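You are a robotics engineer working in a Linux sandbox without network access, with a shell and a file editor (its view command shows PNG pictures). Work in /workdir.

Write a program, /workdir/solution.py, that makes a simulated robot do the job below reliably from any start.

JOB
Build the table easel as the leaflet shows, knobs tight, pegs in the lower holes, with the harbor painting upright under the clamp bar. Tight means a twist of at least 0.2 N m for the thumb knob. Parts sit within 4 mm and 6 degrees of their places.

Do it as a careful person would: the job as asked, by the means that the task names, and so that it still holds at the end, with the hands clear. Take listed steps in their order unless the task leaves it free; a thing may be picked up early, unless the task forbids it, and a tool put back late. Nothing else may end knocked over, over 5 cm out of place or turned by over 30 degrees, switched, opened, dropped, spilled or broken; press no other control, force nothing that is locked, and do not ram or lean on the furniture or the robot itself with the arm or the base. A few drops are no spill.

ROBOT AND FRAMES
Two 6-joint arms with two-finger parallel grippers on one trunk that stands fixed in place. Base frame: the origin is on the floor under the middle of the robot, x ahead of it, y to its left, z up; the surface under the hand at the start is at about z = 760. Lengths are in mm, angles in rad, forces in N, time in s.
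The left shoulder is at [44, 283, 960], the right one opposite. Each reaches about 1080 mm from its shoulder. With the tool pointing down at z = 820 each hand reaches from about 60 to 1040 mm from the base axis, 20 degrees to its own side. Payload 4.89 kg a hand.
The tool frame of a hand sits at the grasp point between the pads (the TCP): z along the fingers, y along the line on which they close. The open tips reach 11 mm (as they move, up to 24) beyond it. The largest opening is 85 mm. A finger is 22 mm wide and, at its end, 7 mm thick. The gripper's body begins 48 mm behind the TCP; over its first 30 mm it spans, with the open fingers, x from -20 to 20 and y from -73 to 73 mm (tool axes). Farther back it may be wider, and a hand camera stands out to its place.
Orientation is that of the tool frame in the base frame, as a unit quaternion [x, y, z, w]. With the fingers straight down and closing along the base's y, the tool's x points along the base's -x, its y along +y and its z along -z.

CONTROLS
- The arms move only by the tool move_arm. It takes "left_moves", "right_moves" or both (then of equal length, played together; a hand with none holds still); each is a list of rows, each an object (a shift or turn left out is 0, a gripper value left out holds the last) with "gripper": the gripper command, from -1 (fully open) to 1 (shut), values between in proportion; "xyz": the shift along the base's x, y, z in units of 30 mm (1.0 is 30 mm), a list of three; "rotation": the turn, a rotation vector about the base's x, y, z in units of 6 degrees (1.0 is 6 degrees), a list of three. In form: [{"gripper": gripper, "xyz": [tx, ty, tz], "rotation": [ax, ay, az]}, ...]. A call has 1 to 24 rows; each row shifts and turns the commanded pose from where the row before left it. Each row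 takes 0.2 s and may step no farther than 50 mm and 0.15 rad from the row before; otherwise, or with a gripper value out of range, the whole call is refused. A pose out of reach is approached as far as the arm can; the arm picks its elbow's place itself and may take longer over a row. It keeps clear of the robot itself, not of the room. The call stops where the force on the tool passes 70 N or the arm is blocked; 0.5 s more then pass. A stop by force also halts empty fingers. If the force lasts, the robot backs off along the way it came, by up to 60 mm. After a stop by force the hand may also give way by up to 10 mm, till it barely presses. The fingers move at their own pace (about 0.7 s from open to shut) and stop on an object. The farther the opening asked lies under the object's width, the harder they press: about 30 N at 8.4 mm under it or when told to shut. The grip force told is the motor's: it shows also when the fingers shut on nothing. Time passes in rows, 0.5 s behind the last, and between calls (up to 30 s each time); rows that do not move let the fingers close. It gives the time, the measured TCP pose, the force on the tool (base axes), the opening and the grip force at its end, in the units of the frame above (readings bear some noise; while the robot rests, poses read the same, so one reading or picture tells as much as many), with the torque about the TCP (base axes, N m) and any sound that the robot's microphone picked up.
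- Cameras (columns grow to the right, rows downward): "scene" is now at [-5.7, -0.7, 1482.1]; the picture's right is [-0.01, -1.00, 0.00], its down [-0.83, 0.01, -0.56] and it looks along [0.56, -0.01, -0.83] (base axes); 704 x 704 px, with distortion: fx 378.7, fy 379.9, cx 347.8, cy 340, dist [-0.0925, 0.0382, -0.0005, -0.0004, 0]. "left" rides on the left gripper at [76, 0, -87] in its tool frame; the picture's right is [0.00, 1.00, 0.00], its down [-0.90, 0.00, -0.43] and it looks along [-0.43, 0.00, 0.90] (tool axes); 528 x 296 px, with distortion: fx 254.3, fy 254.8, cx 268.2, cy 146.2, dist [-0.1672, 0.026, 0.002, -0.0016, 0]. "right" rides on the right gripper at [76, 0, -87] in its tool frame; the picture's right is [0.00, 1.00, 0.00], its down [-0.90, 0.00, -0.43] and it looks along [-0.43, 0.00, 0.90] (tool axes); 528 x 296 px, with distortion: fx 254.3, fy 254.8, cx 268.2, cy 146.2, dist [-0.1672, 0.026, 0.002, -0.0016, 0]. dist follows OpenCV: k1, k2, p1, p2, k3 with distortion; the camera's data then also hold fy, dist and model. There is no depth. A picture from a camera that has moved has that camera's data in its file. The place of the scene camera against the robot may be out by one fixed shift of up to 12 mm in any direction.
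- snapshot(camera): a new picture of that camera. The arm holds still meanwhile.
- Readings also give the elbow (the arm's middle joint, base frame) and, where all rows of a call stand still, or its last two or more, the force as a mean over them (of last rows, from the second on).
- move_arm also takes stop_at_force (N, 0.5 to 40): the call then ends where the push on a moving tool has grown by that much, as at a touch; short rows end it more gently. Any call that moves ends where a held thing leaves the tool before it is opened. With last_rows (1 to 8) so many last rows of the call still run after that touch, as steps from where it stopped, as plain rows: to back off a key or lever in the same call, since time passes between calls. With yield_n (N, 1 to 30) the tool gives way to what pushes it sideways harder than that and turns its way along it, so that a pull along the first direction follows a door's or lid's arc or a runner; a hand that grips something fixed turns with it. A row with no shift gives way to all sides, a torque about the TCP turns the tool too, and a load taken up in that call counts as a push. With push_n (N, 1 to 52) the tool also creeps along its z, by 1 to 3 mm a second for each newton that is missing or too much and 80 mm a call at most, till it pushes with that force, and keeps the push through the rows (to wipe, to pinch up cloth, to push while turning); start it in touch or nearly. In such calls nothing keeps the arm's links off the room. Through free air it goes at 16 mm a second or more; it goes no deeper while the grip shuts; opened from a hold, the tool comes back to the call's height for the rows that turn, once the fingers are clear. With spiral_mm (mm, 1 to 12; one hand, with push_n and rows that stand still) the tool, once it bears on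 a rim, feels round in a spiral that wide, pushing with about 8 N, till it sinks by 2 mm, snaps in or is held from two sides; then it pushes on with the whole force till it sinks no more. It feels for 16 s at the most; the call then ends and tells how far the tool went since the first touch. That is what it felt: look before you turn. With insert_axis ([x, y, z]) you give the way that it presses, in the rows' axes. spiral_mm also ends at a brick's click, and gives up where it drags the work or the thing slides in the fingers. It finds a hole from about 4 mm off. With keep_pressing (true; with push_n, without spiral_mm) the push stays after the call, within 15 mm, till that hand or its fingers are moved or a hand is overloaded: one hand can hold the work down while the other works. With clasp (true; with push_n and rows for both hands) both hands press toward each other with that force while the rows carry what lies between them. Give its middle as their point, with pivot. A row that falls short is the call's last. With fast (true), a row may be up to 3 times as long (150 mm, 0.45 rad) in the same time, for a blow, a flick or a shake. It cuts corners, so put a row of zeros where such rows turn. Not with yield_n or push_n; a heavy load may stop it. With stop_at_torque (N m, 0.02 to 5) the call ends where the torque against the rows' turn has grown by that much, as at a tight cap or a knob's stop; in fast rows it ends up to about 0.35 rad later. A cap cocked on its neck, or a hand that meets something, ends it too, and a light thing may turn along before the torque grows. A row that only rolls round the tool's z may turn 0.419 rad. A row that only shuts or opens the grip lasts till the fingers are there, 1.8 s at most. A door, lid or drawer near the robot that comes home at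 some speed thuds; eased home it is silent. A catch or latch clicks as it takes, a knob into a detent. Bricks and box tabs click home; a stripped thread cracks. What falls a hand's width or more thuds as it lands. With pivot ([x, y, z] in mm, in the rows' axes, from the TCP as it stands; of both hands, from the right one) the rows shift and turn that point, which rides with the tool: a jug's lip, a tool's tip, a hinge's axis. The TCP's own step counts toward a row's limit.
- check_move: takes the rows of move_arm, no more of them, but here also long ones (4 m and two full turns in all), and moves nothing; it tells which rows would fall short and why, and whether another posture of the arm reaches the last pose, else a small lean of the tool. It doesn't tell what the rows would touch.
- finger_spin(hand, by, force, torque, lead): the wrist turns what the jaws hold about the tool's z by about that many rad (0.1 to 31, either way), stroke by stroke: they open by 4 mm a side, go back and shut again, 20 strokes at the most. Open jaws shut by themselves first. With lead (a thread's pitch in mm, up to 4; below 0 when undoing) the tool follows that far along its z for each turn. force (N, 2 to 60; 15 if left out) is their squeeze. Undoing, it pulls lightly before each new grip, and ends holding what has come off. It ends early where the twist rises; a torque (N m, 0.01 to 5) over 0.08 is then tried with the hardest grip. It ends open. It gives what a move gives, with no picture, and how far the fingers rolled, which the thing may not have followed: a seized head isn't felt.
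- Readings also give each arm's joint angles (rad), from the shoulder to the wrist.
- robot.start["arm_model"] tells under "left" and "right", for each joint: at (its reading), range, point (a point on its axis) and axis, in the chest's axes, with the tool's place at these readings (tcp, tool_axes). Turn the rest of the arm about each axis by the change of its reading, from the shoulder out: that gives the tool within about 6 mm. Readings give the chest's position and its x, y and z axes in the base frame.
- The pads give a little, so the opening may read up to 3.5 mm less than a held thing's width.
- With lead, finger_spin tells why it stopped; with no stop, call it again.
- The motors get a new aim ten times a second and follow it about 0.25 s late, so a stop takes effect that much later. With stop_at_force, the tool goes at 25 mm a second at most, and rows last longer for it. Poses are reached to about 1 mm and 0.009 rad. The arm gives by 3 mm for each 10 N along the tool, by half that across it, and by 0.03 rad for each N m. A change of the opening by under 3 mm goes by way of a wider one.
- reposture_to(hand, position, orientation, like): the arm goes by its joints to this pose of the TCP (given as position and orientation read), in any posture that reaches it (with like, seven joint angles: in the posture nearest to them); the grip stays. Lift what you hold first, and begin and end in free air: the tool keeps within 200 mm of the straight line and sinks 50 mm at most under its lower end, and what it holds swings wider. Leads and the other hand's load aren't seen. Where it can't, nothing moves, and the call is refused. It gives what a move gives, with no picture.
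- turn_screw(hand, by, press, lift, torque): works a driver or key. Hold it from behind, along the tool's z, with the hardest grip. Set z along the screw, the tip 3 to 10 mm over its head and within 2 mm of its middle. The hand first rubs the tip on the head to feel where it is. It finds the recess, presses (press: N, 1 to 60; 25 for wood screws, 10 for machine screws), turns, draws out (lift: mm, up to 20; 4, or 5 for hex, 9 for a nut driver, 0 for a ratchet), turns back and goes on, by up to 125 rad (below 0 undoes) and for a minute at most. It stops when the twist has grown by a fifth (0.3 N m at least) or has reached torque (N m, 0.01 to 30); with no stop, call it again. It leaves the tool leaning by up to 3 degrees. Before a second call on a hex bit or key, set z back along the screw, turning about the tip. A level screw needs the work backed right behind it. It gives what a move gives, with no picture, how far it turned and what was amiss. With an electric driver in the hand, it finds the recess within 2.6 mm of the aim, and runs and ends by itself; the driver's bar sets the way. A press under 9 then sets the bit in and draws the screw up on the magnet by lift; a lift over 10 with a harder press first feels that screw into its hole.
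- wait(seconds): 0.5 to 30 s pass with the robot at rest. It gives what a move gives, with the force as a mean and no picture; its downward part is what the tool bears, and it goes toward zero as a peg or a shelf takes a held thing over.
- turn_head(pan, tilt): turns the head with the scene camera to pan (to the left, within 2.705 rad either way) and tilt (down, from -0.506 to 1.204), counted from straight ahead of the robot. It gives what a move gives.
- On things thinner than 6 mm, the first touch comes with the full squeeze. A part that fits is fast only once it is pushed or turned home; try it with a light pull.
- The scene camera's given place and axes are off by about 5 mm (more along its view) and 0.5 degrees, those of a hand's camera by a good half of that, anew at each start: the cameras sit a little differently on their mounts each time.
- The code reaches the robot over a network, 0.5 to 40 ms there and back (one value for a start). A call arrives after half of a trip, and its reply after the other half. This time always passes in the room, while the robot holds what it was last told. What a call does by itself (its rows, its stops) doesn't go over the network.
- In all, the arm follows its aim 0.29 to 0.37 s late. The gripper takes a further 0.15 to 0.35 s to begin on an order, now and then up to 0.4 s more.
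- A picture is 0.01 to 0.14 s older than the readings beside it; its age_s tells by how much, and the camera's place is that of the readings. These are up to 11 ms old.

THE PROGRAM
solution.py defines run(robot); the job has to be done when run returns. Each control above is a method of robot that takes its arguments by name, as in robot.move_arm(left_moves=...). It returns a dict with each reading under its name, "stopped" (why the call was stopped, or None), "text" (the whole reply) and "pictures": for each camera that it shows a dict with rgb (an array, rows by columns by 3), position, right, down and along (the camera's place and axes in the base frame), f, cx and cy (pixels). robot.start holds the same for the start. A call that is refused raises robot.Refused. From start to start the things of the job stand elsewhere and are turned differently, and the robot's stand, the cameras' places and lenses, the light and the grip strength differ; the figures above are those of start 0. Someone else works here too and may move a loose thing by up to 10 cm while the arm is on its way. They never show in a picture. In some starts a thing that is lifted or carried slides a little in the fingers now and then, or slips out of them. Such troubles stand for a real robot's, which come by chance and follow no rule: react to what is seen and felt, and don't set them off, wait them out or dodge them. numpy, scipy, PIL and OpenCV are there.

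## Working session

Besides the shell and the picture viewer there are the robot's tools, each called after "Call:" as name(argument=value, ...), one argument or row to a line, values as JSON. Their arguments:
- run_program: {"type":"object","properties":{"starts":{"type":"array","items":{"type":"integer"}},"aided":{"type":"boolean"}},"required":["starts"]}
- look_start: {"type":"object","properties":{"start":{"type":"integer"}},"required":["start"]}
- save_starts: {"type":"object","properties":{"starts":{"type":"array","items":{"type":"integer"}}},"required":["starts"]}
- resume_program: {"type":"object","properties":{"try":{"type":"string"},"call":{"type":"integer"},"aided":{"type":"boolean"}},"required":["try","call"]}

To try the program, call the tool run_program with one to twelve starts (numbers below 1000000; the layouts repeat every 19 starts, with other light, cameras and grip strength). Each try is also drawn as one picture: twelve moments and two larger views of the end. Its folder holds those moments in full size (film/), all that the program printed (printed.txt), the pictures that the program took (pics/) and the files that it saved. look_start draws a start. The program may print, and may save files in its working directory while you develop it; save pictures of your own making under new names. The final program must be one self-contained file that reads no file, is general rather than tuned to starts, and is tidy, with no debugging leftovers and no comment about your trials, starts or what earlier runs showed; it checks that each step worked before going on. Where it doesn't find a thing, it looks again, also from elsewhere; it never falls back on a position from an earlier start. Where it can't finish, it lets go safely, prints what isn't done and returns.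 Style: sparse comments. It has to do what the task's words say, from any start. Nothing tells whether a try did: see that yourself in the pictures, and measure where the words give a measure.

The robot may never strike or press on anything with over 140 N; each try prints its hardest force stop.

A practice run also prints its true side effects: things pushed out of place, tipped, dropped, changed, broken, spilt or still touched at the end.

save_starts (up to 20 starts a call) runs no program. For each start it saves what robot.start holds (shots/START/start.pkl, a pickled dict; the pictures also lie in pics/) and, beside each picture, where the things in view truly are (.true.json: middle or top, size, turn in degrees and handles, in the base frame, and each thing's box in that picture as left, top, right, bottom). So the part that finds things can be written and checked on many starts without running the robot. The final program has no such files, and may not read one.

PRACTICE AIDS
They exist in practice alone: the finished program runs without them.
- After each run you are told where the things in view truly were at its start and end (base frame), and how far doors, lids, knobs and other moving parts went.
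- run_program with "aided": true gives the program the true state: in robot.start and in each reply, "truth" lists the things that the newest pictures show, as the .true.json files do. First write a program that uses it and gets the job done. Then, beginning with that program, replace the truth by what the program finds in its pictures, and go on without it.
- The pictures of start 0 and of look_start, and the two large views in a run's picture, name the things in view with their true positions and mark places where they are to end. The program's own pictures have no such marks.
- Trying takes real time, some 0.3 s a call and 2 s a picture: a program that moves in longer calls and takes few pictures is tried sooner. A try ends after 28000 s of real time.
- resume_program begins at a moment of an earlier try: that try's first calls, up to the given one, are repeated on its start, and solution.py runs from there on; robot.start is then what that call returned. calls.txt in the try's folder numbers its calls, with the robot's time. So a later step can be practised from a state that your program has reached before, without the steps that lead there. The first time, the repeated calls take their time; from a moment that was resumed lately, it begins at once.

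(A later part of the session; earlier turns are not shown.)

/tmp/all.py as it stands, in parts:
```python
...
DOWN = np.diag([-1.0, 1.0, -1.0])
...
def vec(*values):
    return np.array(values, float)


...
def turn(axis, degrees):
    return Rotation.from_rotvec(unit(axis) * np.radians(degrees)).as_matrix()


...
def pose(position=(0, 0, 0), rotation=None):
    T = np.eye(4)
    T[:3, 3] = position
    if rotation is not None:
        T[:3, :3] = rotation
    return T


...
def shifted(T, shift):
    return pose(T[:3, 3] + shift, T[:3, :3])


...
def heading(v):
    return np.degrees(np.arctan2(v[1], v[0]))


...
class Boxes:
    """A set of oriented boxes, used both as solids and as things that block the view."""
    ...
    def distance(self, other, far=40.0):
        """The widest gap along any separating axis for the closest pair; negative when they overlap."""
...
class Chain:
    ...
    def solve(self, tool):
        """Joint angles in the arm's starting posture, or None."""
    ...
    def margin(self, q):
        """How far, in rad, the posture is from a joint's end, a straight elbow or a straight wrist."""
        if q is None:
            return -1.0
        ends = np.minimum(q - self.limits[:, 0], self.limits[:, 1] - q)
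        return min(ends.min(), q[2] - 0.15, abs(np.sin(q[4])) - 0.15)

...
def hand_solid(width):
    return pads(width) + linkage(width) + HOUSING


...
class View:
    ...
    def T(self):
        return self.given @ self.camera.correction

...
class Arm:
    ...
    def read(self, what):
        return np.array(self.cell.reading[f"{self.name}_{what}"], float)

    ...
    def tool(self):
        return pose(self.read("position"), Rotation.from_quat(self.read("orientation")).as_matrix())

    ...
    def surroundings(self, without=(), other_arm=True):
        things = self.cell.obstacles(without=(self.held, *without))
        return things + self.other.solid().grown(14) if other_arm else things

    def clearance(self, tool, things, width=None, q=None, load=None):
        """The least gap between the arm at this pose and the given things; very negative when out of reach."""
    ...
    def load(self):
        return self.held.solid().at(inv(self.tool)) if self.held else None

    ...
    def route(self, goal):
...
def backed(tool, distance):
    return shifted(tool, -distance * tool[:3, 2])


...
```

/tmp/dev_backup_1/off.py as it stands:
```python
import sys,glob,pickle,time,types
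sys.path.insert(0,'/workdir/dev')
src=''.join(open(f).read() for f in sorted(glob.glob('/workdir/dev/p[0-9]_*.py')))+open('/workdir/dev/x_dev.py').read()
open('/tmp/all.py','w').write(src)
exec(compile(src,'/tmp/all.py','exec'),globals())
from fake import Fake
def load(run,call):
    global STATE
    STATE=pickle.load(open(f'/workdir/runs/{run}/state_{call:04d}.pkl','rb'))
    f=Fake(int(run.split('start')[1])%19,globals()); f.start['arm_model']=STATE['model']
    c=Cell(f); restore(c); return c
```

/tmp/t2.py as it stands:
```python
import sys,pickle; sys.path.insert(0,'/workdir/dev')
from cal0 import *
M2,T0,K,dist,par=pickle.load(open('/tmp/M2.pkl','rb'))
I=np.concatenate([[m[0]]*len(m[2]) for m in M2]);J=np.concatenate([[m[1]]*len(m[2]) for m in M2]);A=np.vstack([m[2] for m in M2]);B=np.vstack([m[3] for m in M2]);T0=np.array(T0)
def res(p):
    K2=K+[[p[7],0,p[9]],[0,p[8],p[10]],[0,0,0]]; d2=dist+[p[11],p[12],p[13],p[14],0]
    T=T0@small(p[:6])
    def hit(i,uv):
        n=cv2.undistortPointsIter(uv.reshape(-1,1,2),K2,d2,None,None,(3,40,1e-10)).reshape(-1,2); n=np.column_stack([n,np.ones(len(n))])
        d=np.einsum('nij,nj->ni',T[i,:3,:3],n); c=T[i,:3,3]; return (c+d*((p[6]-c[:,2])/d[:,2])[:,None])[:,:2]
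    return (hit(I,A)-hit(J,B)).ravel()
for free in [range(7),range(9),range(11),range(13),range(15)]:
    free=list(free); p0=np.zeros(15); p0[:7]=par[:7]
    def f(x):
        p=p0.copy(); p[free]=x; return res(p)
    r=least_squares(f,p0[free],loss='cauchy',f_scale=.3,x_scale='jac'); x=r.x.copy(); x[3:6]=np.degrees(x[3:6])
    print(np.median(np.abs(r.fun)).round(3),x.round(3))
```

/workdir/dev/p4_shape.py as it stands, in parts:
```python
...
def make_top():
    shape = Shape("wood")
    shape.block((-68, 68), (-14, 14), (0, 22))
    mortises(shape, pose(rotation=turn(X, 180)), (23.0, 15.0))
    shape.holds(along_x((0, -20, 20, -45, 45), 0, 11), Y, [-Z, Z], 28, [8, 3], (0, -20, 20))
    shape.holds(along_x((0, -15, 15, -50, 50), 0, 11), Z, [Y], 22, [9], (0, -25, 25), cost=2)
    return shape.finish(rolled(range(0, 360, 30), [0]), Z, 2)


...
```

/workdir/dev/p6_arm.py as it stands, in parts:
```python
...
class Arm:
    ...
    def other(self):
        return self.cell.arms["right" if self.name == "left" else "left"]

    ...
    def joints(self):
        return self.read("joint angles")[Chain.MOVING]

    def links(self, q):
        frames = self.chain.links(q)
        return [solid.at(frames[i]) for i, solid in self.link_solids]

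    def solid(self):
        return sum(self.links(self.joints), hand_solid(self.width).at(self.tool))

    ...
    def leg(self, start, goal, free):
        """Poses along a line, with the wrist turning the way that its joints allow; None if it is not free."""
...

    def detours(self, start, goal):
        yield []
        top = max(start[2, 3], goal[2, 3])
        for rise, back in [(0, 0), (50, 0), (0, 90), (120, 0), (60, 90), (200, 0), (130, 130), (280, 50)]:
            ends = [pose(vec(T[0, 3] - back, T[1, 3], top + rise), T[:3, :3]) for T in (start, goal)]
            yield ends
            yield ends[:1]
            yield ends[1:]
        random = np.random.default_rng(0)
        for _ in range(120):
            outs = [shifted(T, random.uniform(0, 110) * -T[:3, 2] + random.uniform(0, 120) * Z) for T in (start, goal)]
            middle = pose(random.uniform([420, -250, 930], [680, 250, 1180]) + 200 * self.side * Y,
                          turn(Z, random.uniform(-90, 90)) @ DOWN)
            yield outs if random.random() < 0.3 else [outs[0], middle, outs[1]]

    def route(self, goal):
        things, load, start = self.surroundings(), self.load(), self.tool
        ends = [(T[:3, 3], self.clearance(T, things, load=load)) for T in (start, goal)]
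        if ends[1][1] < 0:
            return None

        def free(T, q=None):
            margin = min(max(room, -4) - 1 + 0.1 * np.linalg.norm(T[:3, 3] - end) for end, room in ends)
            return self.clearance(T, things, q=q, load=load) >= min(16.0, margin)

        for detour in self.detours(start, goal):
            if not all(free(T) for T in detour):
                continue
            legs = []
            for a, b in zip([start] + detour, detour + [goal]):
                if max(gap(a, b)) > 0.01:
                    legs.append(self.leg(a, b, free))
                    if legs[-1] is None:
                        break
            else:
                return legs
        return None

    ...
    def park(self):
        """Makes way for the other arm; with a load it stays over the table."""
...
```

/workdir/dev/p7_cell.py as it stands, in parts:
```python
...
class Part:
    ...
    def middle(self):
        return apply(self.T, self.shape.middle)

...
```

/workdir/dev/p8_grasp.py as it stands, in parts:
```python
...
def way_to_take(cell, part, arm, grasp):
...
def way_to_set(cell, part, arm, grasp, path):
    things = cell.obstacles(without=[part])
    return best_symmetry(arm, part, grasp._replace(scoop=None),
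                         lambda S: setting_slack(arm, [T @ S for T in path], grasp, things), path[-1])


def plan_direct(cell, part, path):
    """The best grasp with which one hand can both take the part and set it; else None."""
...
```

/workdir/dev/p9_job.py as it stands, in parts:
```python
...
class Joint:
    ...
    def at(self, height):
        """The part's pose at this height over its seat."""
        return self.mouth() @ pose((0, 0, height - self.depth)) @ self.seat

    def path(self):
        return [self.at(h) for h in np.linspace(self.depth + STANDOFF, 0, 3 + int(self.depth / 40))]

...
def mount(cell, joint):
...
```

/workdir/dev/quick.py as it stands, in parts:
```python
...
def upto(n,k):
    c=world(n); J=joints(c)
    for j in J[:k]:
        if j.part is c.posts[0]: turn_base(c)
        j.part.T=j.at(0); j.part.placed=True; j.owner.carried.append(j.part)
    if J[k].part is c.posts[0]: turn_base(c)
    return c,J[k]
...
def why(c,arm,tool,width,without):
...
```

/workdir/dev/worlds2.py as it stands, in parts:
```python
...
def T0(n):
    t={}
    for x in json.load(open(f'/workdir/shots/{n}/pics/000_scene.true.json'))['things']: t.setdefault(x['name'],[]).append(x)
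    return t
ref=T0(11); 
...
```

```bash
cd /workdir; cat dev/x_dev.py dev/build.py dev/dry.py dev/quick.py dev/worlds.py dev/worlds2.py dev/fake.py; ps aux | grep python | head; tail -20 /tmp/dry1.txt
```

```text
import pickle, base64, time, traceback
np.set_printoptions(precision=2, suppress=True, linewidth=200)
COUNT = [0]
NOW = [0]
def log(*a):
    out = []
    for i, x in enumerate(a):
        if isinstance(x, Fit):
            D = inv(a[i + 1]) @ x.T
            draw(x, a[0])
            out.append("sup %.2f weak %.2f len %d d=%s r=%s" % (x.support, x.weakest, x.length, D[:3, 3].round(1), np.degrees(rotvec(D[:3, :3])).round(1)))
        elif isinstance(x, np.ndarray) and x.shape == (4, 4):
            if i == 0 or not isinstance(a[i - 1], Fit):
                out.append("%s r=%s" % (x[:3, 3].round(1), np.degrees(rotvec(x[:3, :3])).round(1)))
        elif isinstance(x, tuple):
            out.append(str(np.array(x)))
        elif isinstance(x, (float, np.floating)):
            out.append("%.2f" % x)
        else:
            out.append(str(x))
    print("[%d %ds]" % (COUNT[0], NOW[0]), *out, flush=True)
_Fit_init = Fit.__init__
def _init(self, part, start, views, *a, **k):
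    self.part, self.views, self.args = part, views, (start, a, k)
    _Fit_init(self, part, start, views, *a, **k)
Fit.__init__ = _init
DRAW, CELL = [True], [None]
def draw(fit, name):
    if not DRAW[0]:
        return
    P = CELL[0].parts
    if fit.part in P:
        pickle.dump(dict(part=P.index(fit.part), T=fit.T, args=fit.args, sums=[v.rgb.sum() for v in fit.views], views=[(v.given, vars(v.camera), vars(v.blockers), {P.index(p): vars(b) for p, b in v.things.items() if p in P}) for v in fit.views]),
                    open("fit_%04d_%s_%d.pkl" % (COUNT[0], name.replace(" ", ""), P.index(fit.part)), "wb"))
    ims = []
    for v in fit.views[:4]:
        im = np.clip(255 * (v.rgb / 255.) ** 0.8 * 1.15, 0, 255).astype(np.uint8)
        im = cv2.resize(im, None, fx=2, fy=2, interpolation=cv2.INTER_CUBIC)
        e = edge_evidence(fit.part, fit.T, v, 2.5)
        if e is not None:
            uv = (v.project(apply(fit.T, e[0])) + .5) * 2 - .5
            m = (e[4] * np.exp(-.5 * (e[3] / np.maximum(1, .6 / e[2])[:, None]) ** 2)).max(1)
            for p, k, r in zip(uv, m, e[5]):
                cv2.circle(im, tuple(int(t) for t in np.round(p * 16)), 20, ((0, 255, 0) if r else (0, 255, 255)) if k > .4 else ((255, 0, 255) if r else (0, 0, 255)), -1, cv2.LINE_AA, 4)
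        ims.append(im[::-1, ::-1])
    if ims and len({i.shape for i in ims}) == 1:
        ims += [ims[0] * 0] * (len(ims) == 3)
        im = np.hstack(ims) if len(ims) < 3 else np.vstack([np.hstack(ims[:2]), np.hstack(ims[2:])])
        cv2.imwrite("fit_%04d_%s_%d.jpg" % (COUNT[0], name.replace(" ", ""), P.index(fit.part) if fit.part in P else 99), im[:, :, ::-1], [cv2.IMWRITE_JPEG_QUALITY, 80])
_call = Cell.call
def call(self, name, **k):
    COUNT[0] += 1
    CELL[0] = self
    r = _call(self, name, **k)
    NOW[0] = r.get("time", NOW[0])
    if r["stopped"] and "as much as was asked" not in r["stopped"] and name != "finger_spin":
        log("STOP", name, r["stopped"])
    if "heard" in r["text"] or "sound" in r["text"]:
        log("SOUND", [l for l in r["text"].split("\n") if "heard" in l or "sound" in l])
    return r
Cell.call = call
def checkpoint(cell, name):
    cell.call("wait", seconds=0.5)
    P = cell.parts
    state = dict(count=COUNT[0], reading={k: v for k, v in cell.reading.items() if k.startswith(("left_", "right_", "chest"))}, parts=[(p.T, p.placed, [P.index(c) for c in p.carried]) for p in P], leaflet=cell.leaflet.T,
                 fixtures=vars(cell.fixtures), model=cell.robot.start["arm_model"],
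                 arms={n: (vars(a.camera), P.index(a.held) if a.held else None, a.grip, a.held_width) for n, a in cell.arms.items()})
    pickle.dump(state, open("state_%04d.pkl" % COUNT[0], "wb"))
    log("== checkpoint", name)
def restore(cell):
    if not STATE:
        return False
    s, P = STATE, cell.parts
    COUNT[0] = s["count"]
    for p, (T, placed, carried) in zip(P, s["parts"]):
        p.T, p.placed, p.carried = T, placed, [P[i] for i in carried]
    cell.leaflet.T, cell.fixtures, cell.unknown = s["leaflet"], Boxes(**s["fixtures"]), Boxes()
    for n, (cam, held, grip, width) in s["arms"].items():
        a = cell.arms[n]
        vars(a.camera).update(cam)
        a.held, a.grip, a.held_width = None if held is None else P[held], grip, width
    return True
_measure = measure
SKIP = [True]
def measure(cell, joint):
    skip, SKIP[0] = SKIP[0] and any(a.held for a in cell.arms.values()), False
    if not skip:
        _measure(cell, joint)
_free_hands = free_hands
def free_hands(cell, **k):
    checkpoint(cell, "trouble")
    _free_hands(cell, **k)
_mount = mount
GO_ON = True
def mount(cell, joint):
    try:
        _mount(cell, joint)
    except Trouble as e:
        if not GO_ON:
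            raise
        log("GAVE UP", e)
_run = run
def run(robot):
    if STATE:
        robot.start["arm_model"] = STATE["model"]
    try:
        _run(robot)
    except Exception:
        print("\n".join(l for l in traceback.format_exc().split("\n") if "~~" not in l and "^^" not in l)[-900:])
    log("cpu", time.process_time())
    open("done.txt", "w").write("x")
    print(".\n" * TAIL)
import sys,glob,base64
src=''.join(open(f).read() for f in sorted(glob.glob('/workdir/dev/p[0-9]_*.py')))
state='None'
if len(sys.argv)>2:
    state='pickle.loads(base64.b64decode(%r))'%base64.b64encode(open('/workdir/runs/%s/state_%04d.pkl'%(sys.argv[1],int(sys.argv[2])),'rb').read())
extra=open(sys.argv[3]).read() if len(sys.argv)>3 else ''
open('/workdir/solution.py','w').write(src+extra+open('/workdir/dev/x_dev.py').read()+'\nTAIL = 0\nSTATE = '+state+'\n')
exec(open('/workdir/dev/off.py').read())
W=pickle.load(open('/workdir/dev/worlds.pkl','rb'))
class Fit:
    good,refuted,merit=True,False,1
    def __init__(s,part,start,*a,**k): s.T=start
def identify(part,*a): return Fit(part,part.T)
_log=log
def log(*a):
    if a[0] in VERBOSE: _log(*a)
VERBOSE=('plan',) if 'v' in sys.argv else ()
def checkpoint(*a): pass
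def snap(c,*arms):
    c.robot.rows+=3+3*len(arms)
    return [types.SimpleNamespace(eye=(a.tool@MOUNT)[:3,3]) for a in arms]
Cell.snap=snap
_pinch=pinch
def pinch(arm,part,grasp): arm.want=grasp.width; return _pinch(arm,part,grasp)
def scoop(arm,part,grasp):
    arm.glide(part.T@grasp.scoop); arm.open_to(4); arm.slide(75*Z); arm.held,arm.held_width,arm.grip=part,4,inv(grasp.T); return True
def shut(a): a.open_to(a.want); return a.want
Arm.shut=shut
def drive(j,a): a.slide(-j.mouth()[:3,2]*j.height(),3.)
def screw(c,j,a):
    a.other.park(); drive(j,a); a.held=None; a.open_to(40); a.slide(40*Z); return True
_slide=Arm.slide
def slide(a,shift,*x,**k):
    if np.allclose(shift,-54*Z): shift=-45*Z; print('   set down',a.held.name,a.held.middle.round())
    return _slide(a,shift,*x,**k)
Arm.slide=slide
_tta=Arm.travel_to_any
def tta(a,goals):
    t=time.time(); r=_tta(a,goals)
    if not r or time.time()-t>8: print('   travel',a.name,r,len(goals),round(time.time()-t),traceback.extract_stack()[-2].name,traceback.extract_stack()[-3].name)
    return r
Arm.travel_to_any=tta
_ho=hand_over
def hand_over(c,g,*a):
    r=_ho(c,g,*a); print('   handover',r.held.name,r.held.middle.round()); return r
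STATE=None; GO_ON=False
def world(n):
    f=Fake(n,globals()); c=Cell(f); w=W[n]
    for p,T in zip(c.parts,w): p.T=T
    c.leaflet.T=w[-1]; c.unknown=Boxes()
    B=sorted([level(T,BOARD,TABLE) for T in w[12:14]],key=lambda T:np.linalg.norm(T[:3,3]-c.painting.middle))
    for T,r in zip(B,(KNOB_BOARD_RESTS,POST_BOARD_RESTS)): c.fixtures+=(BOARD.solid+r).at(T)
    for a in c.arms.values(): a.park()
    return c
if __name__=='__main__':
  for n in [int(x) for x in sys.argv[1:] if x.isdigit()] or W:
    c=world(n); t=time.time(); COUNT[0]=0
    try:
        for j in joints(c):
            if j.part is c.posts[0]: face_front(c)
            mount(c,j)
        for a in c.arms.values(): a.park()
        print(n,'ok rows',c.robot.rows,'calls',COUNT[0],'cpu',round(time.time()-t),flush=True)
    except Exception:
        print(n,'FAILED at',j.part.name,traceback.format_exc()[-500:],flush=True)
__name__='quick'
exec(open('/workdir/dev/dry.py').read())
def upto(n,k):
    c=world(n); J=joints(c)
    for j in J[:k]:
        if j.part is c.posts[0]: turn_base(c)
        j.part.T=j.at(0); j.part.placed=True; j.owner.carried.append(j.part)
    if J[k].part is c.posts[0]: turn_base(c)
    return c,J[k]
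def turn_base(c):
    base, home = c.base, apply(c.leaflet.T, (0, -165, 0))
    rotations = [turn(Z, yaw) @ c.leaflet.T[:3, :3] for yaw in (0, -10, 10)]
    if angle_of(base.T[:3, :3].T @ rotations[0]) < 25 and np.linalg.norm(base.middle - home) < 90: return
    base.move(next(free_places(c, base, rotations, home, 8)))
def why(c,arm,tool,width,without):
    q=arm.chain.solve(tool)
    if q is None: return 'no ik'
    obs={'table':box((380, 1500), (-1000, 1000), (TABLE - 100, TABLE)),'fix':c.fixtures,'leaf':LEAFLET.solid.grown(4).at(c.leaflet.T),
      'behind':box((-900, 900), (55, 700), (0, 28)).at(c.leaflet.T),'far':box((-900, 900), (190, 700), (0, 400)).at(c.leaflet.T)}
    for i,p in enumerate(c.known(without)): obs[p.name+str(i)]=p.shape.solid.at(p.T)
    up,fo,w1,w2=arm.links(q); out=['margin %.2f'%arm.chain.margin(q),'self %.0f'%HOUSING.at(tool).distance(fo+up)]
    for n,b,lim in (('pads',pads(round(width)).at(tool),2),('link',linkage(round(width)).at(tool),6),('hous',HOUSING.at(tool),6),('fore',fo,16),('w1',w1,16),('w2',w2,16)):
        for k,o in obs.items():
            d=b.distance(o)
            if d<lim: out.append('%s-%s %.1f'%(n,k,d))
    return ' | '.join(out)
import sys; sys.path.insert(0,'/workdir/dev')
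from data import *
L=[('base',BASE),('socket rail',RAIL),('ledge',LEDGE),('easel post',POST),('easel post',POST),('top rail',TOP),('clamp bar',CLAMP),('painting',PAINTING),('peg',PEG),('peg',PEG),('thumb knob',KNOB),('thumb knob',KNOB),('board',BOARD),('board',BOARD)]
W={}
for s in STARTS:
    cams,vs,sc=load_cal(s); out=[]
    for n,sh in L:
        p=Part(n,sh); f=search(p,vs,(400,1000),(-760,760))
        for v in vs: v.things[p]=sh.opaque.at(f.T)
        out.append(f.T)
    learn_cloth([sc]); p=Part('l',LEAFLET); out.append(Fit(p,find_leaflet(sc),vs+[sc],(15, 15, 1, 1, 0.5, 2), (14, 8, 4)).T)
    W[s]=out; print(s,heading(out[7][:3,0]),out[-1][:3,3],flush=True)
pickle.dump(W,open('/workdir/dev/worlds.pkl','wb'))
exec(open('/workdir/dev/off.py').read())
W=pickle.load(open('/workdir/dev/worlds.pkl','rb'))
L=[('easel base',BASE),('socket rail',RAIL),('easel ledge',LEDGE),('easel post',POST),('easel post',POST),('top rail',TOP),('clamp bar',CLAMP),('harbor painting',PAINTING),('stop peg',PEG),('stop peg',PEG),('thumb knob',KNOB),('thumb knob',KNOB),('easel post board',BOARD),('easel knob board',BOARD)]
def T0(n):
    t={}
    for x in json.load(open(f'/workdir/shots/{n}/pics/000_scene.true.json'))['things']: t.setdefault(x['name'],[]).append(x)
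    return t
ref=T0(11); 
for n in range(19):
    if n in (1,4,6,7,11,12,13,14,16,17,18): continue
    t=T0(n); out=[]; lf=t['easel leaflet'][0]; r=ref['easel leaflet'][0]
    d=np.array(lf['centre'])-r['centre']; boards=Boxes()
    for k in ('easel post board','easel knob board'):
        x=t[k][0]; boards+=BOARD.solid.at(pose((*x['centre'][:2],760),turn(Z,x['yaw'])))
    for name,sh in L:
        x=t[name].pop(0)
        if sh is BOARD: out.append(pose((*x['centre'][:2],760),turn(Z,x['yaw']))); continue
        A=np.eye(3) if sh is PEG else sh.attitudes[0]
        opts=[lying(sh,np.array(x['centre']),turn(Z,x['yaw'])@turn(X,s*x['tilt'])@A) for s in (1,-1)]
        T=max(opts,key=lambda T:sh.solid.at(T).distance(boards))
        if sh is POST and x['tilt']: print(n,x['centre'],x['yaw'],x['tilt'])
        out.append(T)
    out.append(shifted(W[11][-1],d*(1,1,0))); W[n]=out
print({k:(round(heading(W[k][8][:3,1])),round(heading(W[k][3][:3,2]))) for k in sorted(W)})
pickle.dump(W,open('/workdir/dev/worlds.pkl','wb'))
import pickle,numpy as np,sys,copy
from scipy.spatial.transform import Rotation
class Fake:
    class Refused(Exception): pass
    def __init__(s,n,ns):
        s.start=pickle.load(open(f'/workdir/shots/{n}/start.pkl','rb')); s.r=dict(s.start); s.ns=ns; s.rows=0
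        s.ch={h:ns['Chain'](s.start['arm_model'][h],np.array(s.start['chest position'])) for h in('left','right')}
    def move_arm(s,left_moves=None,right_moves=None,**k):
        s.r=dict(s.r)
        for h,rows in(('left',left_moves),('right',right_moves)):
            for row in rows or []:
                s.rows+=1
                d=np.array(row.get('xyz',[0,0,0]))*30; w=np.radians(np.array(row.get('rotation',[0,0,0]))*6)
                assert np.linalg.norm(d)<=50 and np.linalg.norm(w)<=.15
                p=np.array(s.r[h+'_position'])+d; R=Rotation.from_rotvec(w)*Rotation.from_quat(s.r[h+'_orientation'])
                s.r[h+'_position']=p; s.r[h+'_orientation']=R.as_quat()
                q=s.ch[h].solve(s.ns['pose'](p,R.as_matrix())); s.r[h+'_joint angles']=np.insert(q,2,0)
                if 'gripper' in row: s.r[h+'_width']=max(0,42.5-43.2*row['gripper'])
        return s.r
    def __getattr__(s,n): return lambda **k: s.r
if __name__=='__main__':
    ns={}; exec(open('/workdir/solution.py').read(),ns); f=Fake(int(sys.argv[1]),ns); ns['run'](f); print(f.rows)
agent     4274  0.0  0.0   4320  2688 ?        S    22:45   0:00 grep python
  File "/workdir/dev/dry.py", line 54, in <module>
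    mount(c,j)
    ~~~~~^^^^^
  File "/tmp/all.py", line 2158, in mount
    _mount(cell, joint)
    ~~~~~~^^^^^^^^^^^^^
  File "/tmp/all.py", line 1982, in mount
    raise Trouble(f"the {part.name} is not in its place")
Trouble: the top rail is not in its place

   set down base [665. -51. 828.]
   handover painting [ 693. -238. 1013.]
18 ok rows 4145 calls 355 cpu 105
Traceback (most recent call last):
  File "/workdir/dev/dry.py", line 50, in <module>
    c=world(n); t=time.time(); COUNT[0]=0
  File "/workdir/dev/dry.py", line 41, in world
    f=Fake(n,globals()); c=Cell(f); w=W[n]
                                      ~^^^
KeyError: 8
```

```bash
cd /workdir; grep -v "^  File\|^    \(mount\|_mount\|raise\|~\)" /tmp/dry1.txt | tail -40; python - <<'E'
import json
for n in (0,2,3,5,8,9,10,15):
    t=json.load(open(f'/workdir/shots/{n}/pics/000_scene.true.json'))['things']
    print(n,len(t),[x['name'] for x in t if 'leaf' in x['name'] or 'board' in x['name']])
t=json.load(open(f'/workdir/shots/0/pics/000_scene.true.json'))['things']
for x in t: print(x)
E
```

```text
IndexError: index 2 is out of bounds for axis 0 with size 1

   handover painting [670. 188. 902.]
Trying again: the top rail cannot be grasped where it lies.
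Trying again: the top rail cannot be grasped where it lies.
4 FAILED at top rail Traceback (most recent call last):
Trouble: the top rail is not in its place

   set down base [715.  52. 828.]
   handover painting [671. 198. 903.]
7 ok rows 4324 calls 368 cpu 106
   handover painting [714. 188. 974.]
Trying again: the top rail cannot be grasped where it lies.
Trying again: the top rail cannot be grasped where it lies.
12 FAILED at top rail Traceback (most recent call last):
Trouble: the top rail is not in its place

   handover painting [ 664. -147. 1018.]
   handover clamp bar [ 761. -248.  905.]
   travel left False 1 0 travel take
Trying again: the left hand has no free way.
   travel left False 1 0 travel take
Trying again: the left hand has no free way.
14 FAILED at top rail Traceback (most recent call last):
Trouble: the top rail is not in its place

   handover painting [670. 192. 900.]
Trying again: the top rail cannot be grasped where it lies.
Trying again: the top rail cannot be grasped where it lies.
17 FAILED at top rail Traceback (most recent call last):
Trouble: the top rail is not in its place

   set down base [665. -51. 828.]
   handover painting [ 693. -238. 1013.]
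18 ok rows 4145 calls 355 cpu 105
Traceback (most recent call last):
KeyError: 8
0 15 ['easel post board', 'easel knob board', 'easel leaflet']
2 14 ['easel knob board', 'easel post board']
3 16 ['easel knob board', 'easel post board']
5 14 ['easel knob board', 'easel post board']
8 14 ['easel post board', 'easel knob board']
9 14 ['easel knob board', 'easel post board']
10 15 ['easel post board', 'easel knob board', 'easel leaflet']
15 14 ['easel post board', 'easel knob board']
{'name': 'easel base', 'centre': [660.0, -2.0, 779.0], 'size': [260.0, 170.0, 39.0], 'yaw': -81.0, 'tilt': 0, 'foot_top_z': [760.0, 799.0], 'box': [291, 247, 406, 314]}
{'name': 'socket rail', 'centre': [752.0, 318.0, 796.0], 'size': [248.0, 41.0, 55.0], 'yaw': -92.0, 'tilt': 0, 'foot_top_z': [768.0, 823.0], 'box': [179, 236, 274, 263]}
{'name': 'easel post', 'centre': [572.0, 324.0, 783.0], 'size': [240.0, 22.0, 14.0], 'yaw': -92.0, 'tilt': 0, 'foot_top_z': [776.0, 790.0], 'box': [160, 298, 260, 311]}
{'name': 'stop peg', 'centre': [621.0, -364.0, 775.0], 'size': [15.0, 15.0, 42.0], 'yaw': -90.0, 'tilt': 90, 'foot_top_z': [767.0, 784.0], 'box': [491, 280, 499, 296]}
{'name': 'easel post', 'centre': [625.0, 322.0, 783.0], 'size': [240.0, 22.0, 14.0], 'yaw': -92.0, 'tilt': 0, 'foot_top_z': [776.0, 790.0], 'box': [167, 282, 263, 294]}
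{'name': 'stop peg', 'centre': [621.0, -414.0, 775.0], 'size': [15.0, 15.0, 42.0], 'yaw': -90.0, 'tilt': 90, 'foot_top_z': [767.0, 784.0], 'box': [509, 281, 519, 296]}
{'name': 'easel ledge', 'centre': [685.0, 320.0, 787.0], 'size': [190.0, 45.0, 23.0], 'yaw': -92.0, 'tilt': 0, 'foot_top_z': [776.0, 799.0], 'box': [179, 261, 259, 280]}
{'name': 'harbor painting', 'centre': [736.0, -250.0, 782.0], 'size': [152.0, 102.0, 4.0], 'yaw': -90.0, 'tilt': 0, 'foot_top_z': [780.0, 784.0], 'box': [410, 240, 474, 269]}
{'name': 'clamp bar', 'centre': [642.0, -250.0, 780.0], 'size': [144.0, 41.0, 20.0], 'yaw': -90.0, 'tilt': 0, 'foot_top_z': [770.0, 790.0], 'box': [417, 271, 478, 290]}
{'name': 'top rail', 'centre': [583.0, -250.0, 787.0], 'size': [136.0, 28.0, 22.0], 'yaw': -90.0, 'tilt': 0, 'foot_top_z': [776.0, 798.0], 'box': [422, 289, 482, 305]}
{'name': 'thumb knob', 'centre': [724.0, -518.0, 770.0], 'size': [27.0, 27.0, 21.0], 'yaw': 167.0, 'tilt': 0, 'foot_top_z': [760.0, 781.0], 'box': [535, 253, 547, 265]}
{'name': 'thumb knob', 'centre': [644.0, -480.0, 770.0], 'size': [27.0, 27.0, 21.0], 'yaw': -20.0, 'tilt': 0, 'foot_top_z': [760.0, 781.0], 'box': [529, 276, 542, 287]}
{'name': 'easel post board', 'centre': [663.0, 321.0, 768.0], 'size': [280.0, 235.0, 16.0], 'yaw': -92.0, 'tilt': 0, 'foot_top_z': [760.0, 776.0], 'box': [153, 248, 280, 320]}
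{'name': 'easel knob board', 'centre': [678.0, -300.0, 770.0], 'size': [280.0, 235.0, 20.0], 'yaw': -90.0, 'tilt': 0, 'foot_top_z': [760.0, 780.0], 'box': [404, 241, 529, 311]}
{'name': 'easel leaflet', 'centre': [922.0, 0.0, 895.0], 'size': [420.0, 193.0, 265.0], 'yaw': -90.0, 'tilt': 0, 'foot_top_z': [762.0, 1027.0], 'box': [258, 115, 429, 239]}
```

View /workdir/start0/pics/000_scene.png

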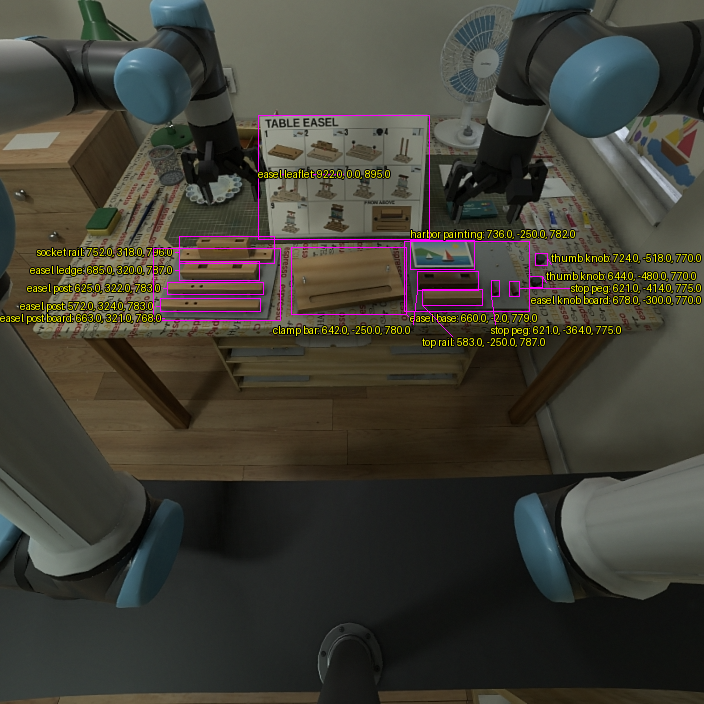

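```bash
cd /workdir; python - <<'E'
import re
s=open('dev/worlds2.py').read()
s=s.replace("""t=T0(n); out=[]; lf=t['easel leaflet'][0]; r=ref['easel leaflet'][0]
    d=np.array(lf['centre'])-r['centre']; boards=Boxes()""","""t=T0(n); out=[]; K='easel knob board'
    d=np.array(t[K][0]['centre'])-ref[K][0]['centre']; boards=Boxes(); print(n,d,t[K][0]['yaw'],t['easel post board'][0]['centre'])""")
open('dev/worlds2.py','w').write(s)
E
export OMP_NUM_THREADS=1; python dev/worlds2.py; cat > /tmp/t1.py <<'E'
exec(open('/workdir/dev/quick.py').read())
for n in sorted(W):
    c,j=upto(n,10)
    p=j.part
    out=[]
    for arm in c.arms.values():
        t=sum(way_to_take(c,p,arm,g) is not None for g in p.shape.grasps)
        s=sum(way_to_set(c,p,arm,g,j.path()) is not None for g in p.shape.grasps)
        out.append((arm.name,t,s))
    print(n,p.name,p.middle.round(),round(heading(p.T[:3,0])),p.T[2,:3].round(1),'seat',j.at(0)[:3,3].round(),round(heading(c.base.T[:3,0])),out,plan_direct(c,p,j.path()) is not None,flush=True)
E
python /tmp/t1.py
```

```text
0 [  0. -50.   0.] -90.0 [663.0, 321.0, 768.0]
2 [50.  0.  0.] -90.0 [728.0, 350.0, 768.0]
3 [  0. -50.   0.] -90.0 [658.0, 330.0, 768.0]
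5 [44. -3.  0.] -92.0 [716.0, 345.0, 768.0]
8 [50. 50.  0.] -90.0 [723.0, 431.0, 768.0]
9 [50.  0.  0.] -90.0 [722.0, 386.0, 768.0]
10 [-50.  50.   0.] -90.0 [628.0, 407.0, 768.0]
10 [501.0, 469.0, 773.0] -85.0 15
15 [50.  0.  0.] -90.0 [718.0, 364.0, 768.0]
15 [632.0, 314.0, 781.0] 90.0 3
{0: (0, -92), 1: (0, -90), 2: (0, -87), 3: (0, -92), 4: (1, -90), 5: (-2, -94), 6: (1, -88), 7: (0, -95), 8: (0, -92), 9: (0, -86), 10: (0, -85), 11: (1, -92), 12: (0, -92), 13: (1, -90), 14: (1, -86), 15: (0, 90), 16: (1, -90), 17: (0, -87), 18: (0, -90)}
0 top rail [ 583. -250.  787.] -90 [0. 0. 1.] seat [ 706.    5. 1017.] -81 [('left', 60, 56), ('right', 60, 40)] True
1 top rail [ 633. -200.  787.] 90 [-0. -0.  1.] seat [ 765.   59. 1022.] -90 [('left', 60, 20), ('right', 60, 0)] True
2 top rail [ 596. -289.  776.] 97 [ 0.  -0.2  1. ] seat [ 801.   50. 1017.] -90 [('left', 56, 0), ('right', 60, 0)] False
3 top rail [ 583. -250.  787.] -90 [0. 0. 1.] seat [ 713.   13. 1017.] -90 [('left', 60, 48), ('right', 60, 40)] True
4 top rail [ 641. -177.  783.] 85 [-0.   0.3  0.9] seat [ 779.   51. 1017.] -92 [('left', 0, 0), ('right', 30, 0)] False
5 top rail [ 629. -200.  787.] -92 [0. 0. 1.] seat [ 760.   41. 1017.] -91 [('left', 60, 28), ('right', 60, 0)] True
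6 top rail [ 633. -381.  771.] 4 [ 0. -0.  1.] seat [ 752.  100. 1018.] -90 [('left', 0, 48), ('right', 60, 0)] False
7 top rail [ 633. -199.  786.] 90 [-0. -0.  1.] seat [ 765.   52. 1021.] -90 [('left', 60, 20), ('right', 60, 0)] True
8 top rail [607.   1. 775.] 97 [ 0.  -0.1  1. ] seat [ 785.  108. 1017.] -87 [('left', 60, 32), ('right', 60, 0)] True
9 top rail [ 687. -423.  771.] -176 [0. 0. 1.] seat [ 785.   56. 1017.] -96 [('left', 0, 0), ('right', 60, 0)] False
10 top rail [ 686. -390.  776.] 66 [0.  0.1 1. ] seat [ 695.  103. 1017.] -89 [('left', 0, 60), ('right', 60, 24)] True
11 top rail [572. -99. 781.] 104 [-0.2  0.1  1. ] seat [ 751.   50. 1018.] -90 [('left', 60, 40), ('right', 60, 4)] True
12 top rail [ 586. -351.  774.] 93 [-0. -1.  0.] seat [ 791.   -2. 1018.] -90 [('left', 10, 0), ('right', 24, 0)] False
13 top rail [ 633. -149.  786.] 90 [-0. -0.  1.] seat [ 784.   90. 1018.] -92 [('left', 60, 12), ('right', 60, 0)] True
14 top rail [ 593. -206.  775.] 86 [ 0.  -0.3  0.9] seat [ 768.  108. 1018.] -89 [('left', 30, 40), ('right', 30, 0)] True
15 top rail [ 633. -200.  787.] -90 [0. 0. 1.] seat [ 765.   51. 1020.] -90 [('left', 60, 18), ('right', 60, 0)] True
16 top rail [ 809. -476.  772.] 12 [ 0. -0.  1.] seat [ 795.   11. 1017.] -89 [('left', 0, 0), ('right', 60, 0)] False
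17 top rail [ 603. -175.  777.] 104 [-0.1 -0.2  1. ] seat [ 796.   66. 1017.] -90 [('left', 60, 0), ('right', 60, 0)] False
18 top rail [ 569. -342.  785.] 88 [-0.1  0.   1. ] seat [ 715.  -52. 1021.] -90 [('left', 52, 24), ('right', 60, 52)] True
```

```bash
cd /workdir; python - <<'E'
s=open('dev/p4_shape.py').read()
s=s.replace("Y, [-Z, Z], 28, [8, 3], (0, -20, 20))","Y, [-Z, Z], 28, [8, 3], (0, -20, 20, -35, 35, -50, 50))")
open('dev/p4_shape.py','w').write(s)
E
export OMP_NUM_THREADS=1; python /tmp/t1.py > /tmp/o1.txt & sed 's/upto(n,10)/upto(n,9)/' /tmp/t1.py > /tmp/t2.py; python /tmp/t2.py > /tmp/o2.txt; wait; cat /tmp/o1.txt /tmp/o2.txt
```

```text
0 top rail [ 583. -250.  787.] -90 [0. 0. 1.] seat [ 706.    5. 1017.] -81 [('left', 88, 136), ('right', 140, 120)] True
1 top rail [ 633. -200.  787.] 90 [-0. -0.  1.] seat [ 765.   59. 1022.] -90 [('left', 118, 100), ('right', 140, 68)] True
2 top rail [ 596. -289.  776.] 97 [ 0.  -0.2  1. ] seat [ 801.   50. 1017.] -90 [('left', 132, 76), ('right', 132, 40)] True
3 top rail [ 583. -250.  787.] -90 [0. 0. 1.] seat [ 713.   13. 1017.] -90 [('left', 112, 128), ('right', 140, 120)] True
4 top rail [ 641. -177.  783.] 85 [-0.   0.3  0.9] seat [ 779.   51. 1017.] -92 [('left', 0, 80), ('right', 70, 72)] True
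5 top rail [ 629. -200.  787.] -92 [0. 0. 1.] seat [ 760.   41. 1017.] -91 [('left', 120, 108), ('right', 140, 80)] True
6 top rail [ 633. -381.  771.] 4 [ 0. -0.  1.] seat [ 752.  100. 1018.] -90 [('left', 50, 128), ('right', 140, 72)] True
7 top rail [ 633. -199.  786.] 90 [-0. -0.  1.] seat [ 765.   52. 1021.] -90 [('left', 120, 100), ('right', 140, 72)] True
8 top rail [607.   1. 775.] 97 [ 0.  -0.1  1. ] seat [ 785.  108. 1017.] -87 [('left', 140, 112), ('right', 138, 40)] True
9 top rail [ 687. -423.  771.] -176 [0. 0. 1.] seat [ 785.   56. 1017.] -96 [('left', 0, 76), ('right', 140, 72)] True
10 top rail [ 686. -390.  776.] 66 [0.  0.1 1. ] seat [ 695.  103. 1017.] -89 [('left', 0, 140), ('right', 102, 104)] True
11 top rail [572. -99. 781.] 104 [-0.2  0.1  1. ] seat [ 751.   50. 1018.] -90 [('left', 126, 120), ('right', 140, 84)] True
12 top rail [ 586. -351.  774.] 93 [-0. -1.  0.] seat [ 791.   -2. 1018.] -90 [('left', 10, 72), ('right', 24, 72)] False
13 top rail [ 633. -149.  786.] 90 [-0. -0.  1.] seat [ 784.   90. 1018.] -92 [('left', 140, 92), ('right', 140, 52)] True
14 top rail [ 593. -206.  775.] 86 [ 0.  -0.3  0.9] seat [ 768.  108. 1018.] -89 [('left', 70, 120), ('right', 70, 48)] True
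15 top rail [ 633. -200.  787.] -90 [0. 0. 1.] seat [ 765.   51. 1020.] -90 [('left', 124, 98), ('right', 140, 72)] True
16 top rail [ 809. -476.  772.] 12 [ 0. -0.  1.] seat [ 795.   11. 1017.] -89 [('left', 0, 72), ('right', 136, 56)] True
17 top rail [ 603. -175.  777.] 104 [-0.1 -0.2  1. ] seat [ 796.   66. 1017.] -90 [('left', 122, 80), ('right', 136, 40)] True
18 top rail [ 569. -342.  785.] 88 [-0.1  0.   1. ] seat [ 715.  -52. 1021.] -90 [('left', 64, 104), ('right', 140, 132)] True
0 clamp bar [ 642. -250.  780.] -90 [0. 0. 1.] seat [698.   4. 983.] -81 [('left', 0, 74), ('right', 129, 58)] True
1 clamp bar [ 693. -201.  779.] -90 [0.  0.1 1. ] seat [757.  59. 988.] -90 [('left', 19, 34), ('right', 129, 20)] True
2 clamp bar [ 692. -200.  780.] -90 [0. 0. 1.] seat [794.  50. 983.] -90 [('left', 80, 26), ('right', 144, 6)] True
3 clamp bar [ 642. -250.  780.] -90 [0. 0. 1.] seat [706.  13. 983.] -90 [('left', 2, 64), ('right', 132, 58)] True
4 clamp bar [ 692. -199.  779.] -90 [0. 0. 1.] seat [772.  51. 983.] -92 [('left', 4, 28), ('right', 30, 20)] True
5 clamp bar [ 688. -202.  780.] -92 [0. 0. 1.] seat [753.  41. 983.] -91 [('left', 6, 40), ('right', 120, 26)] True
6 clamp bar [ 643. -149.  779.] -90 [0. 0. 1.] seat [745. 100. 984.] -90 [('left', 108, 66), ('right', 144, 20)] True
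7 clamp bar [ 694. -199.  779.] -90 [0.  0.1 1. ] seat [757.  52. 986.] -90 [('left', 23, 34), ('right', 129, 20)] True
8 clamp bar [ 692. -150.  780.] -90 [0. 0. 1.] seat [778. 108. 983.] -87 [('left', 96, 48), ('right', 138, 0)] True
9 clamp bar [ 692. -200.  780.] -90 [0. 0. 1.] seat [778.  57. 983.] -96 [('left', 72, 26), ('right', 128, 20)] True
10 clamp bar [ 592. -150.  780.] -90 [0. 0. 1.] seat [688. 103. 983.] -89 [('left', 126, 116), ('right', 150, 36)] True
11 clamp bar [ 717. -452.  766.] -163 [ 0.  -0.2  1. ] seat [744.  50. 983.] -90 [('left', 0, 52), ('right', 48, 26)] True
12 clamp bar [ 693. -251.  780.] -90 [-0.  0.  1.] seat [783.  -3. 984.] -90 [('left', 48, 22), ('right', 144, 21)] True
13 clamp bar [ 693. -149.  779.] -90 [0.  0.1 1. ] seat [777.  90. 983.] -92 [('left', 108, 32), ('right', 144, 12)] True
14 clamp bar [ 839. -385.  772.] -22 [ 0. -0.  1.] seat [761. 108. 983.] -89 [('left', 0, 58), ('right', 106, 10)] False
15 clamp bar [ 692. -200.  780.] -90 [0. 0. 1.] seat [757.  51. 986.] -90 [('left', 10, 32), ('right', 128, 22)] True
16 clamp bar [ 647. -259.  775.] -21 [-0.  -0.2  1. ] seat [788.  11. 983.] -89 [('left', 36, 26), ('right', 56, 20)] True
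17 clamp bar [ 774. -451.  766.] 173 [ 0.  -0.2  1. ] seat [789.  66. 983.] -90 [('left', 0, 26), ('right', 24, 6)] True
18 clamp bar [ 642. -301.  779.] -90 [ 0. -0.  1.] seat [708. -52. 987.] -90 [('left', 0, 36), ('right', 123, 76)] True
```

```bash
cd /workdir; export OMP_NUM_THREADS=1; cat > /tmp/t3.py <<'E'
exec(open('/workdir/dev/quick.py').read())
n=int(sys.argv[1])
c,j=upto(n,8)
mount(c,j)
for a in c.arms.values():
    q=a.joints
    print(a.name,a.tool[:3,3].round(),a.tool[:3,:3].round(2).T,q.round(2),a.chain.margin(q),a.width,a.clearance(a.tool,a.surroundings()),why(c,a,a.tool,a.width,[]))
    print(a.chain.limits.round(2).T)
    print('route',a.route(pose((420, 420 * a.side, 1010), DOWN)) is not None)
    for d in (0,20,40,80,120):
        T=backed(a.tool,d); q=a.chain.solve(T); print(d,q is not None and q.round(2),a.clearance(T,a.surroundings()))
E
python /tmp/t3.py 13 > /tmp/o1.txt 2>&1 & python /tmp/t3.py 1; wait; cat /tmp/o1.txt
```

```text
   handover painting [670. 204. 905.]
left [ 762.   67. 1058.] [[ 0.    1.   -0.  ]
 [ 0.97 -0.01 -0.23]
 [-0.23 -0.   -0.97]] [ 0.27  0.98  0.28  1.04  1.51 -1.31] 0.13036736636408178 13 14.999999999999947 margin 0.13 | self 40
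[[-2.97 -1.66  0.03 -1.15 -2.97 -3.05]
 [ 2.97  1.95  2.86  4.76  2.97  3.05]]
route False
0 [ 0.27  0.98  0.28  1.04  1.51 -1.31] 14.999999999999947
20 False -100.0
40 False -100.0
80 False -100.0
120 False -100.0
right [ 757. -120. 1080.] [[ 0.16 -0.88 -0.45]
 [-0.98 -0.17 -0.  ]
 [-0.08  0.44 -0.9 ]] [ 0.08  0.59  1.01  1.56  1.11 -1.67] 0.7461296168468164 85 32.0 margin 0.75 | self 40
[[-2.97 -1.66  0.03 -1.15 -2.97 -3.05]
 [ 2.97  1.95  2.86  4.76  2.97  3.05]]
route True
0 [ 0.08  0.59  1.01  1.56  1.11 -1.67] 32.0
20 [ 0.07  0.59  0.97  1.5   1.11 -1.69] 32.0
40 [ 0.06  0.59  0.92  1.45  1.11 -1.7 ] 32.0
80 [ 0.03  0.6   0.81  1.34  1.11 -1.73] 32.0
120 [ 0.01  0.63  0.67  1.21  1.12 -1.75] 32.0
   handover painting [ 698. -195.  932.]
left [ 781.   90. 1053.] [[ 0.03  1.    0.  ]
 [ 0.98 -0.03 -0.2 ]
 [-0.2   0.01 -0.98]] [ 0.25  0.99  0.28  1.07  1.53 -1.35] 0.13111024429338816 13 22.99999999999999 margin 0.13 | self 40
[[-2.97 -1.66  0.03 -1.15 -2.97 -3.05]
 [ 2.97  1.95  2.86  4.76  2.97  3.05]]
route False
0 [ 0.25  0.99  0.28  1.07  1.53 -1.35] 22.99999999999999
20 False -100.0
40 False -100.0
80 False -100.0
120 False -100.0
right [ 641.   52. 1021.] [[-0.84 -0.31 -0.45]
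 [-0.34  0.94  0.  ]
 [ 0.42  0.15 -0.9 ]] [0.53 0.44 1.52 2.42 1.65 0.16] 0.8468281556217194 85 32.0 margin 0.85 | self 40
[[-2.97 -1.66  0.03 -1.15 -2.97 -3.05]
 [ 2.97  1.95  2.86  4.76  2.97  3.05]]
route True
0 [0.53 0.44 1.52 2.42 1.65 0.16] 32.0
20 [0.53 0.41 1.52 2.39 1.65 0.16] 32.0
40 [0.53 0.37 1.52 2.35 1.65 0.17] 32.0
80 [0.54 0.31 1.51 2.28 1.66 0.17] 32.0
120 [0.54 0.26 1.49 2.2  1.66 0.18] 32.0
```

```bash
cd /workdir; export OMP_NUM_THREADS=1; python - <<'E'
s=open('dev/p6_arm.py').read()
old=s[s.index("    def detours(self, start, goal):"):s.index("    def route(self, goal):")]
new='''    def escapes(self, end, free, random):
        """Poses around a tight spot that can be reached from it."""
        shifts = (random.uniform([-150, -100, -20], [20, 100, 120]) - random.uniform(0, 110) * end[:3, 2] for _ in range(200))
        spots = (shifted(end, shift * random.uniform(0.4, 1)) for shift in shifts)
        return list(itertools.islice((T for T in spots if free(T) and self.leg(end, T, free)), 8)) or [end]

    def detours(self, start, goal, free):
        yield []
        top = max(start[2, 3], goal[2, 3])
        for rise, back in [(0, 0), (50, 0), (0, 90), (120, 0), (60, 90), (200, 0), (130, 130), (280, 50)]:
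            ends = [pose(vec(T[0, 3] - back, T[1, 3], top + rise), T[:3, :3]) for T in (start, goal)]
            yield ends
            yield ends[:1]
            yield ends[1:]
        random = np.random.default_rng(0)
        escapes = [self.escapes(T, free, random) for T in (start, goal)]
        for _ in range(120):
            outs = [spots[random.integers(len(spots))] for spots in escapes]
            middle = pose(random.uniform([420, -250, 930], [680, 250, 1180]) + 200 * self.side * Y,
                          turn(Z, random.uniform(-90, 90)) @ DOWN)
            yield outs if random.random() < 0.3 else [outs[0], middle, outs[1]]

'''
s=s.replace(old,new).replace("for detour in self.detours(start, goal):","for detour in self.detours(start, goal, free):")
open('dev/p6_arm.py','w').write(s)
E
python /tmp/t3.py 13 | grep route & python /tmp/t3.py 1 | grep route; wait; cat > /tmp/t4.py <<'E'
exec(open('/workdir/dev/quick.py').read())
n=int(sys.argv[1]); k=int(sys.argv[2])
c,j=upto(n,k)
VERBOSE=('plan',)
for j in joints(c)[k:]:
    mount(c,j); print(j.part.name,'ok')
E
python /tmp/t4.py 12 10 & python /tmp/t4.py 14 9; wait
```

```text
route True
route True
route True
route True
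[7 0s] plan clamp bar right 1.73 0.80 14.00 [16.2 -5.1 22.5] r=[  -0. -165.   -0.]
[9 0s] plan top rail right 0.73 3.25 14.00 [ 50.  -15.2  11. ] r=[-90.  -0.  -0.]
   handover top rail [ 685. -257.  937.]
top rail ok
   handover clamp bar [ 761. -248.  905.]
clamp bar ok
[56 0s] plan top rail left 0.55 2.33 14.00 [-8.4  0.  34.2] r=[177.3   0.   31.3]
   travel left False 1 0 travel take
Trying again: the left hand has no free way.
[64 0s] plan top rail left 0.55 2.33 14.00 [ 8.4  0.  34.2] r=[  -0. -160.   -0.]
   travel left False 1 0 travel take
Trying again: the left hand has no free way.Traceback (most recent call last):
  File "/tmp/t4.py", line 6, in <module>
    mount(c,j); print(j.part.name,'ok')
    ~~~~~^^^^^
  File "/tmp/all.py", line 2165, in mount
    _mount(cell, joint)
    ~~~~~~^^^^^^^^^^^^^
  File "/tmp/all.py", line 1989, in mount
    raise Trouble(f"the {part.name} is not in its place")
quick.Trouble: the top rail is not in its place
```

```bash
cd /workdir; export OMP_NUM_THREADS=1; grep -n "def escapes" dev/p6_arm.py; cat > /tmp/t5.py <<'E'
exec(open('/workdir/dev/quick.py').read())
c,j=upto(14,10)
p=j.part
t=plan_direct(c,p,j.path()); a=t.arm
T=backed(p.T@t.symmetry@t.grasp.T,60)
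a.other.park()
print(a.name,T[:3,3],T[:3,:3].T.round(2),a.chain.solve(T),a.clearance(T,a.surroundings(),85),why(c,a,T,85,[]))
print('other',hand_solid(85).at(T).distance(a.other.solid()),sum(a.links(a.chain.solve(T)),Boxes()).distance(a.other.solid()))
print(a.route(T) is not None)
E
python /tmp/t5.py
```

```text
144:    def escapes(self, end, free, random):
left [ 564.86 -233.56  849.69] [[-0.05  0.94  0.32]
 [ 0.94 -0.06  0.33]
 [ 0.33  0.32 -0.89]] [ 0.89  1.01  0.86  1.83  2.05 -0.68] -29.902900415675102 margin 0.71 | self 28
other 40.0 -1.5496697311482706
False
```

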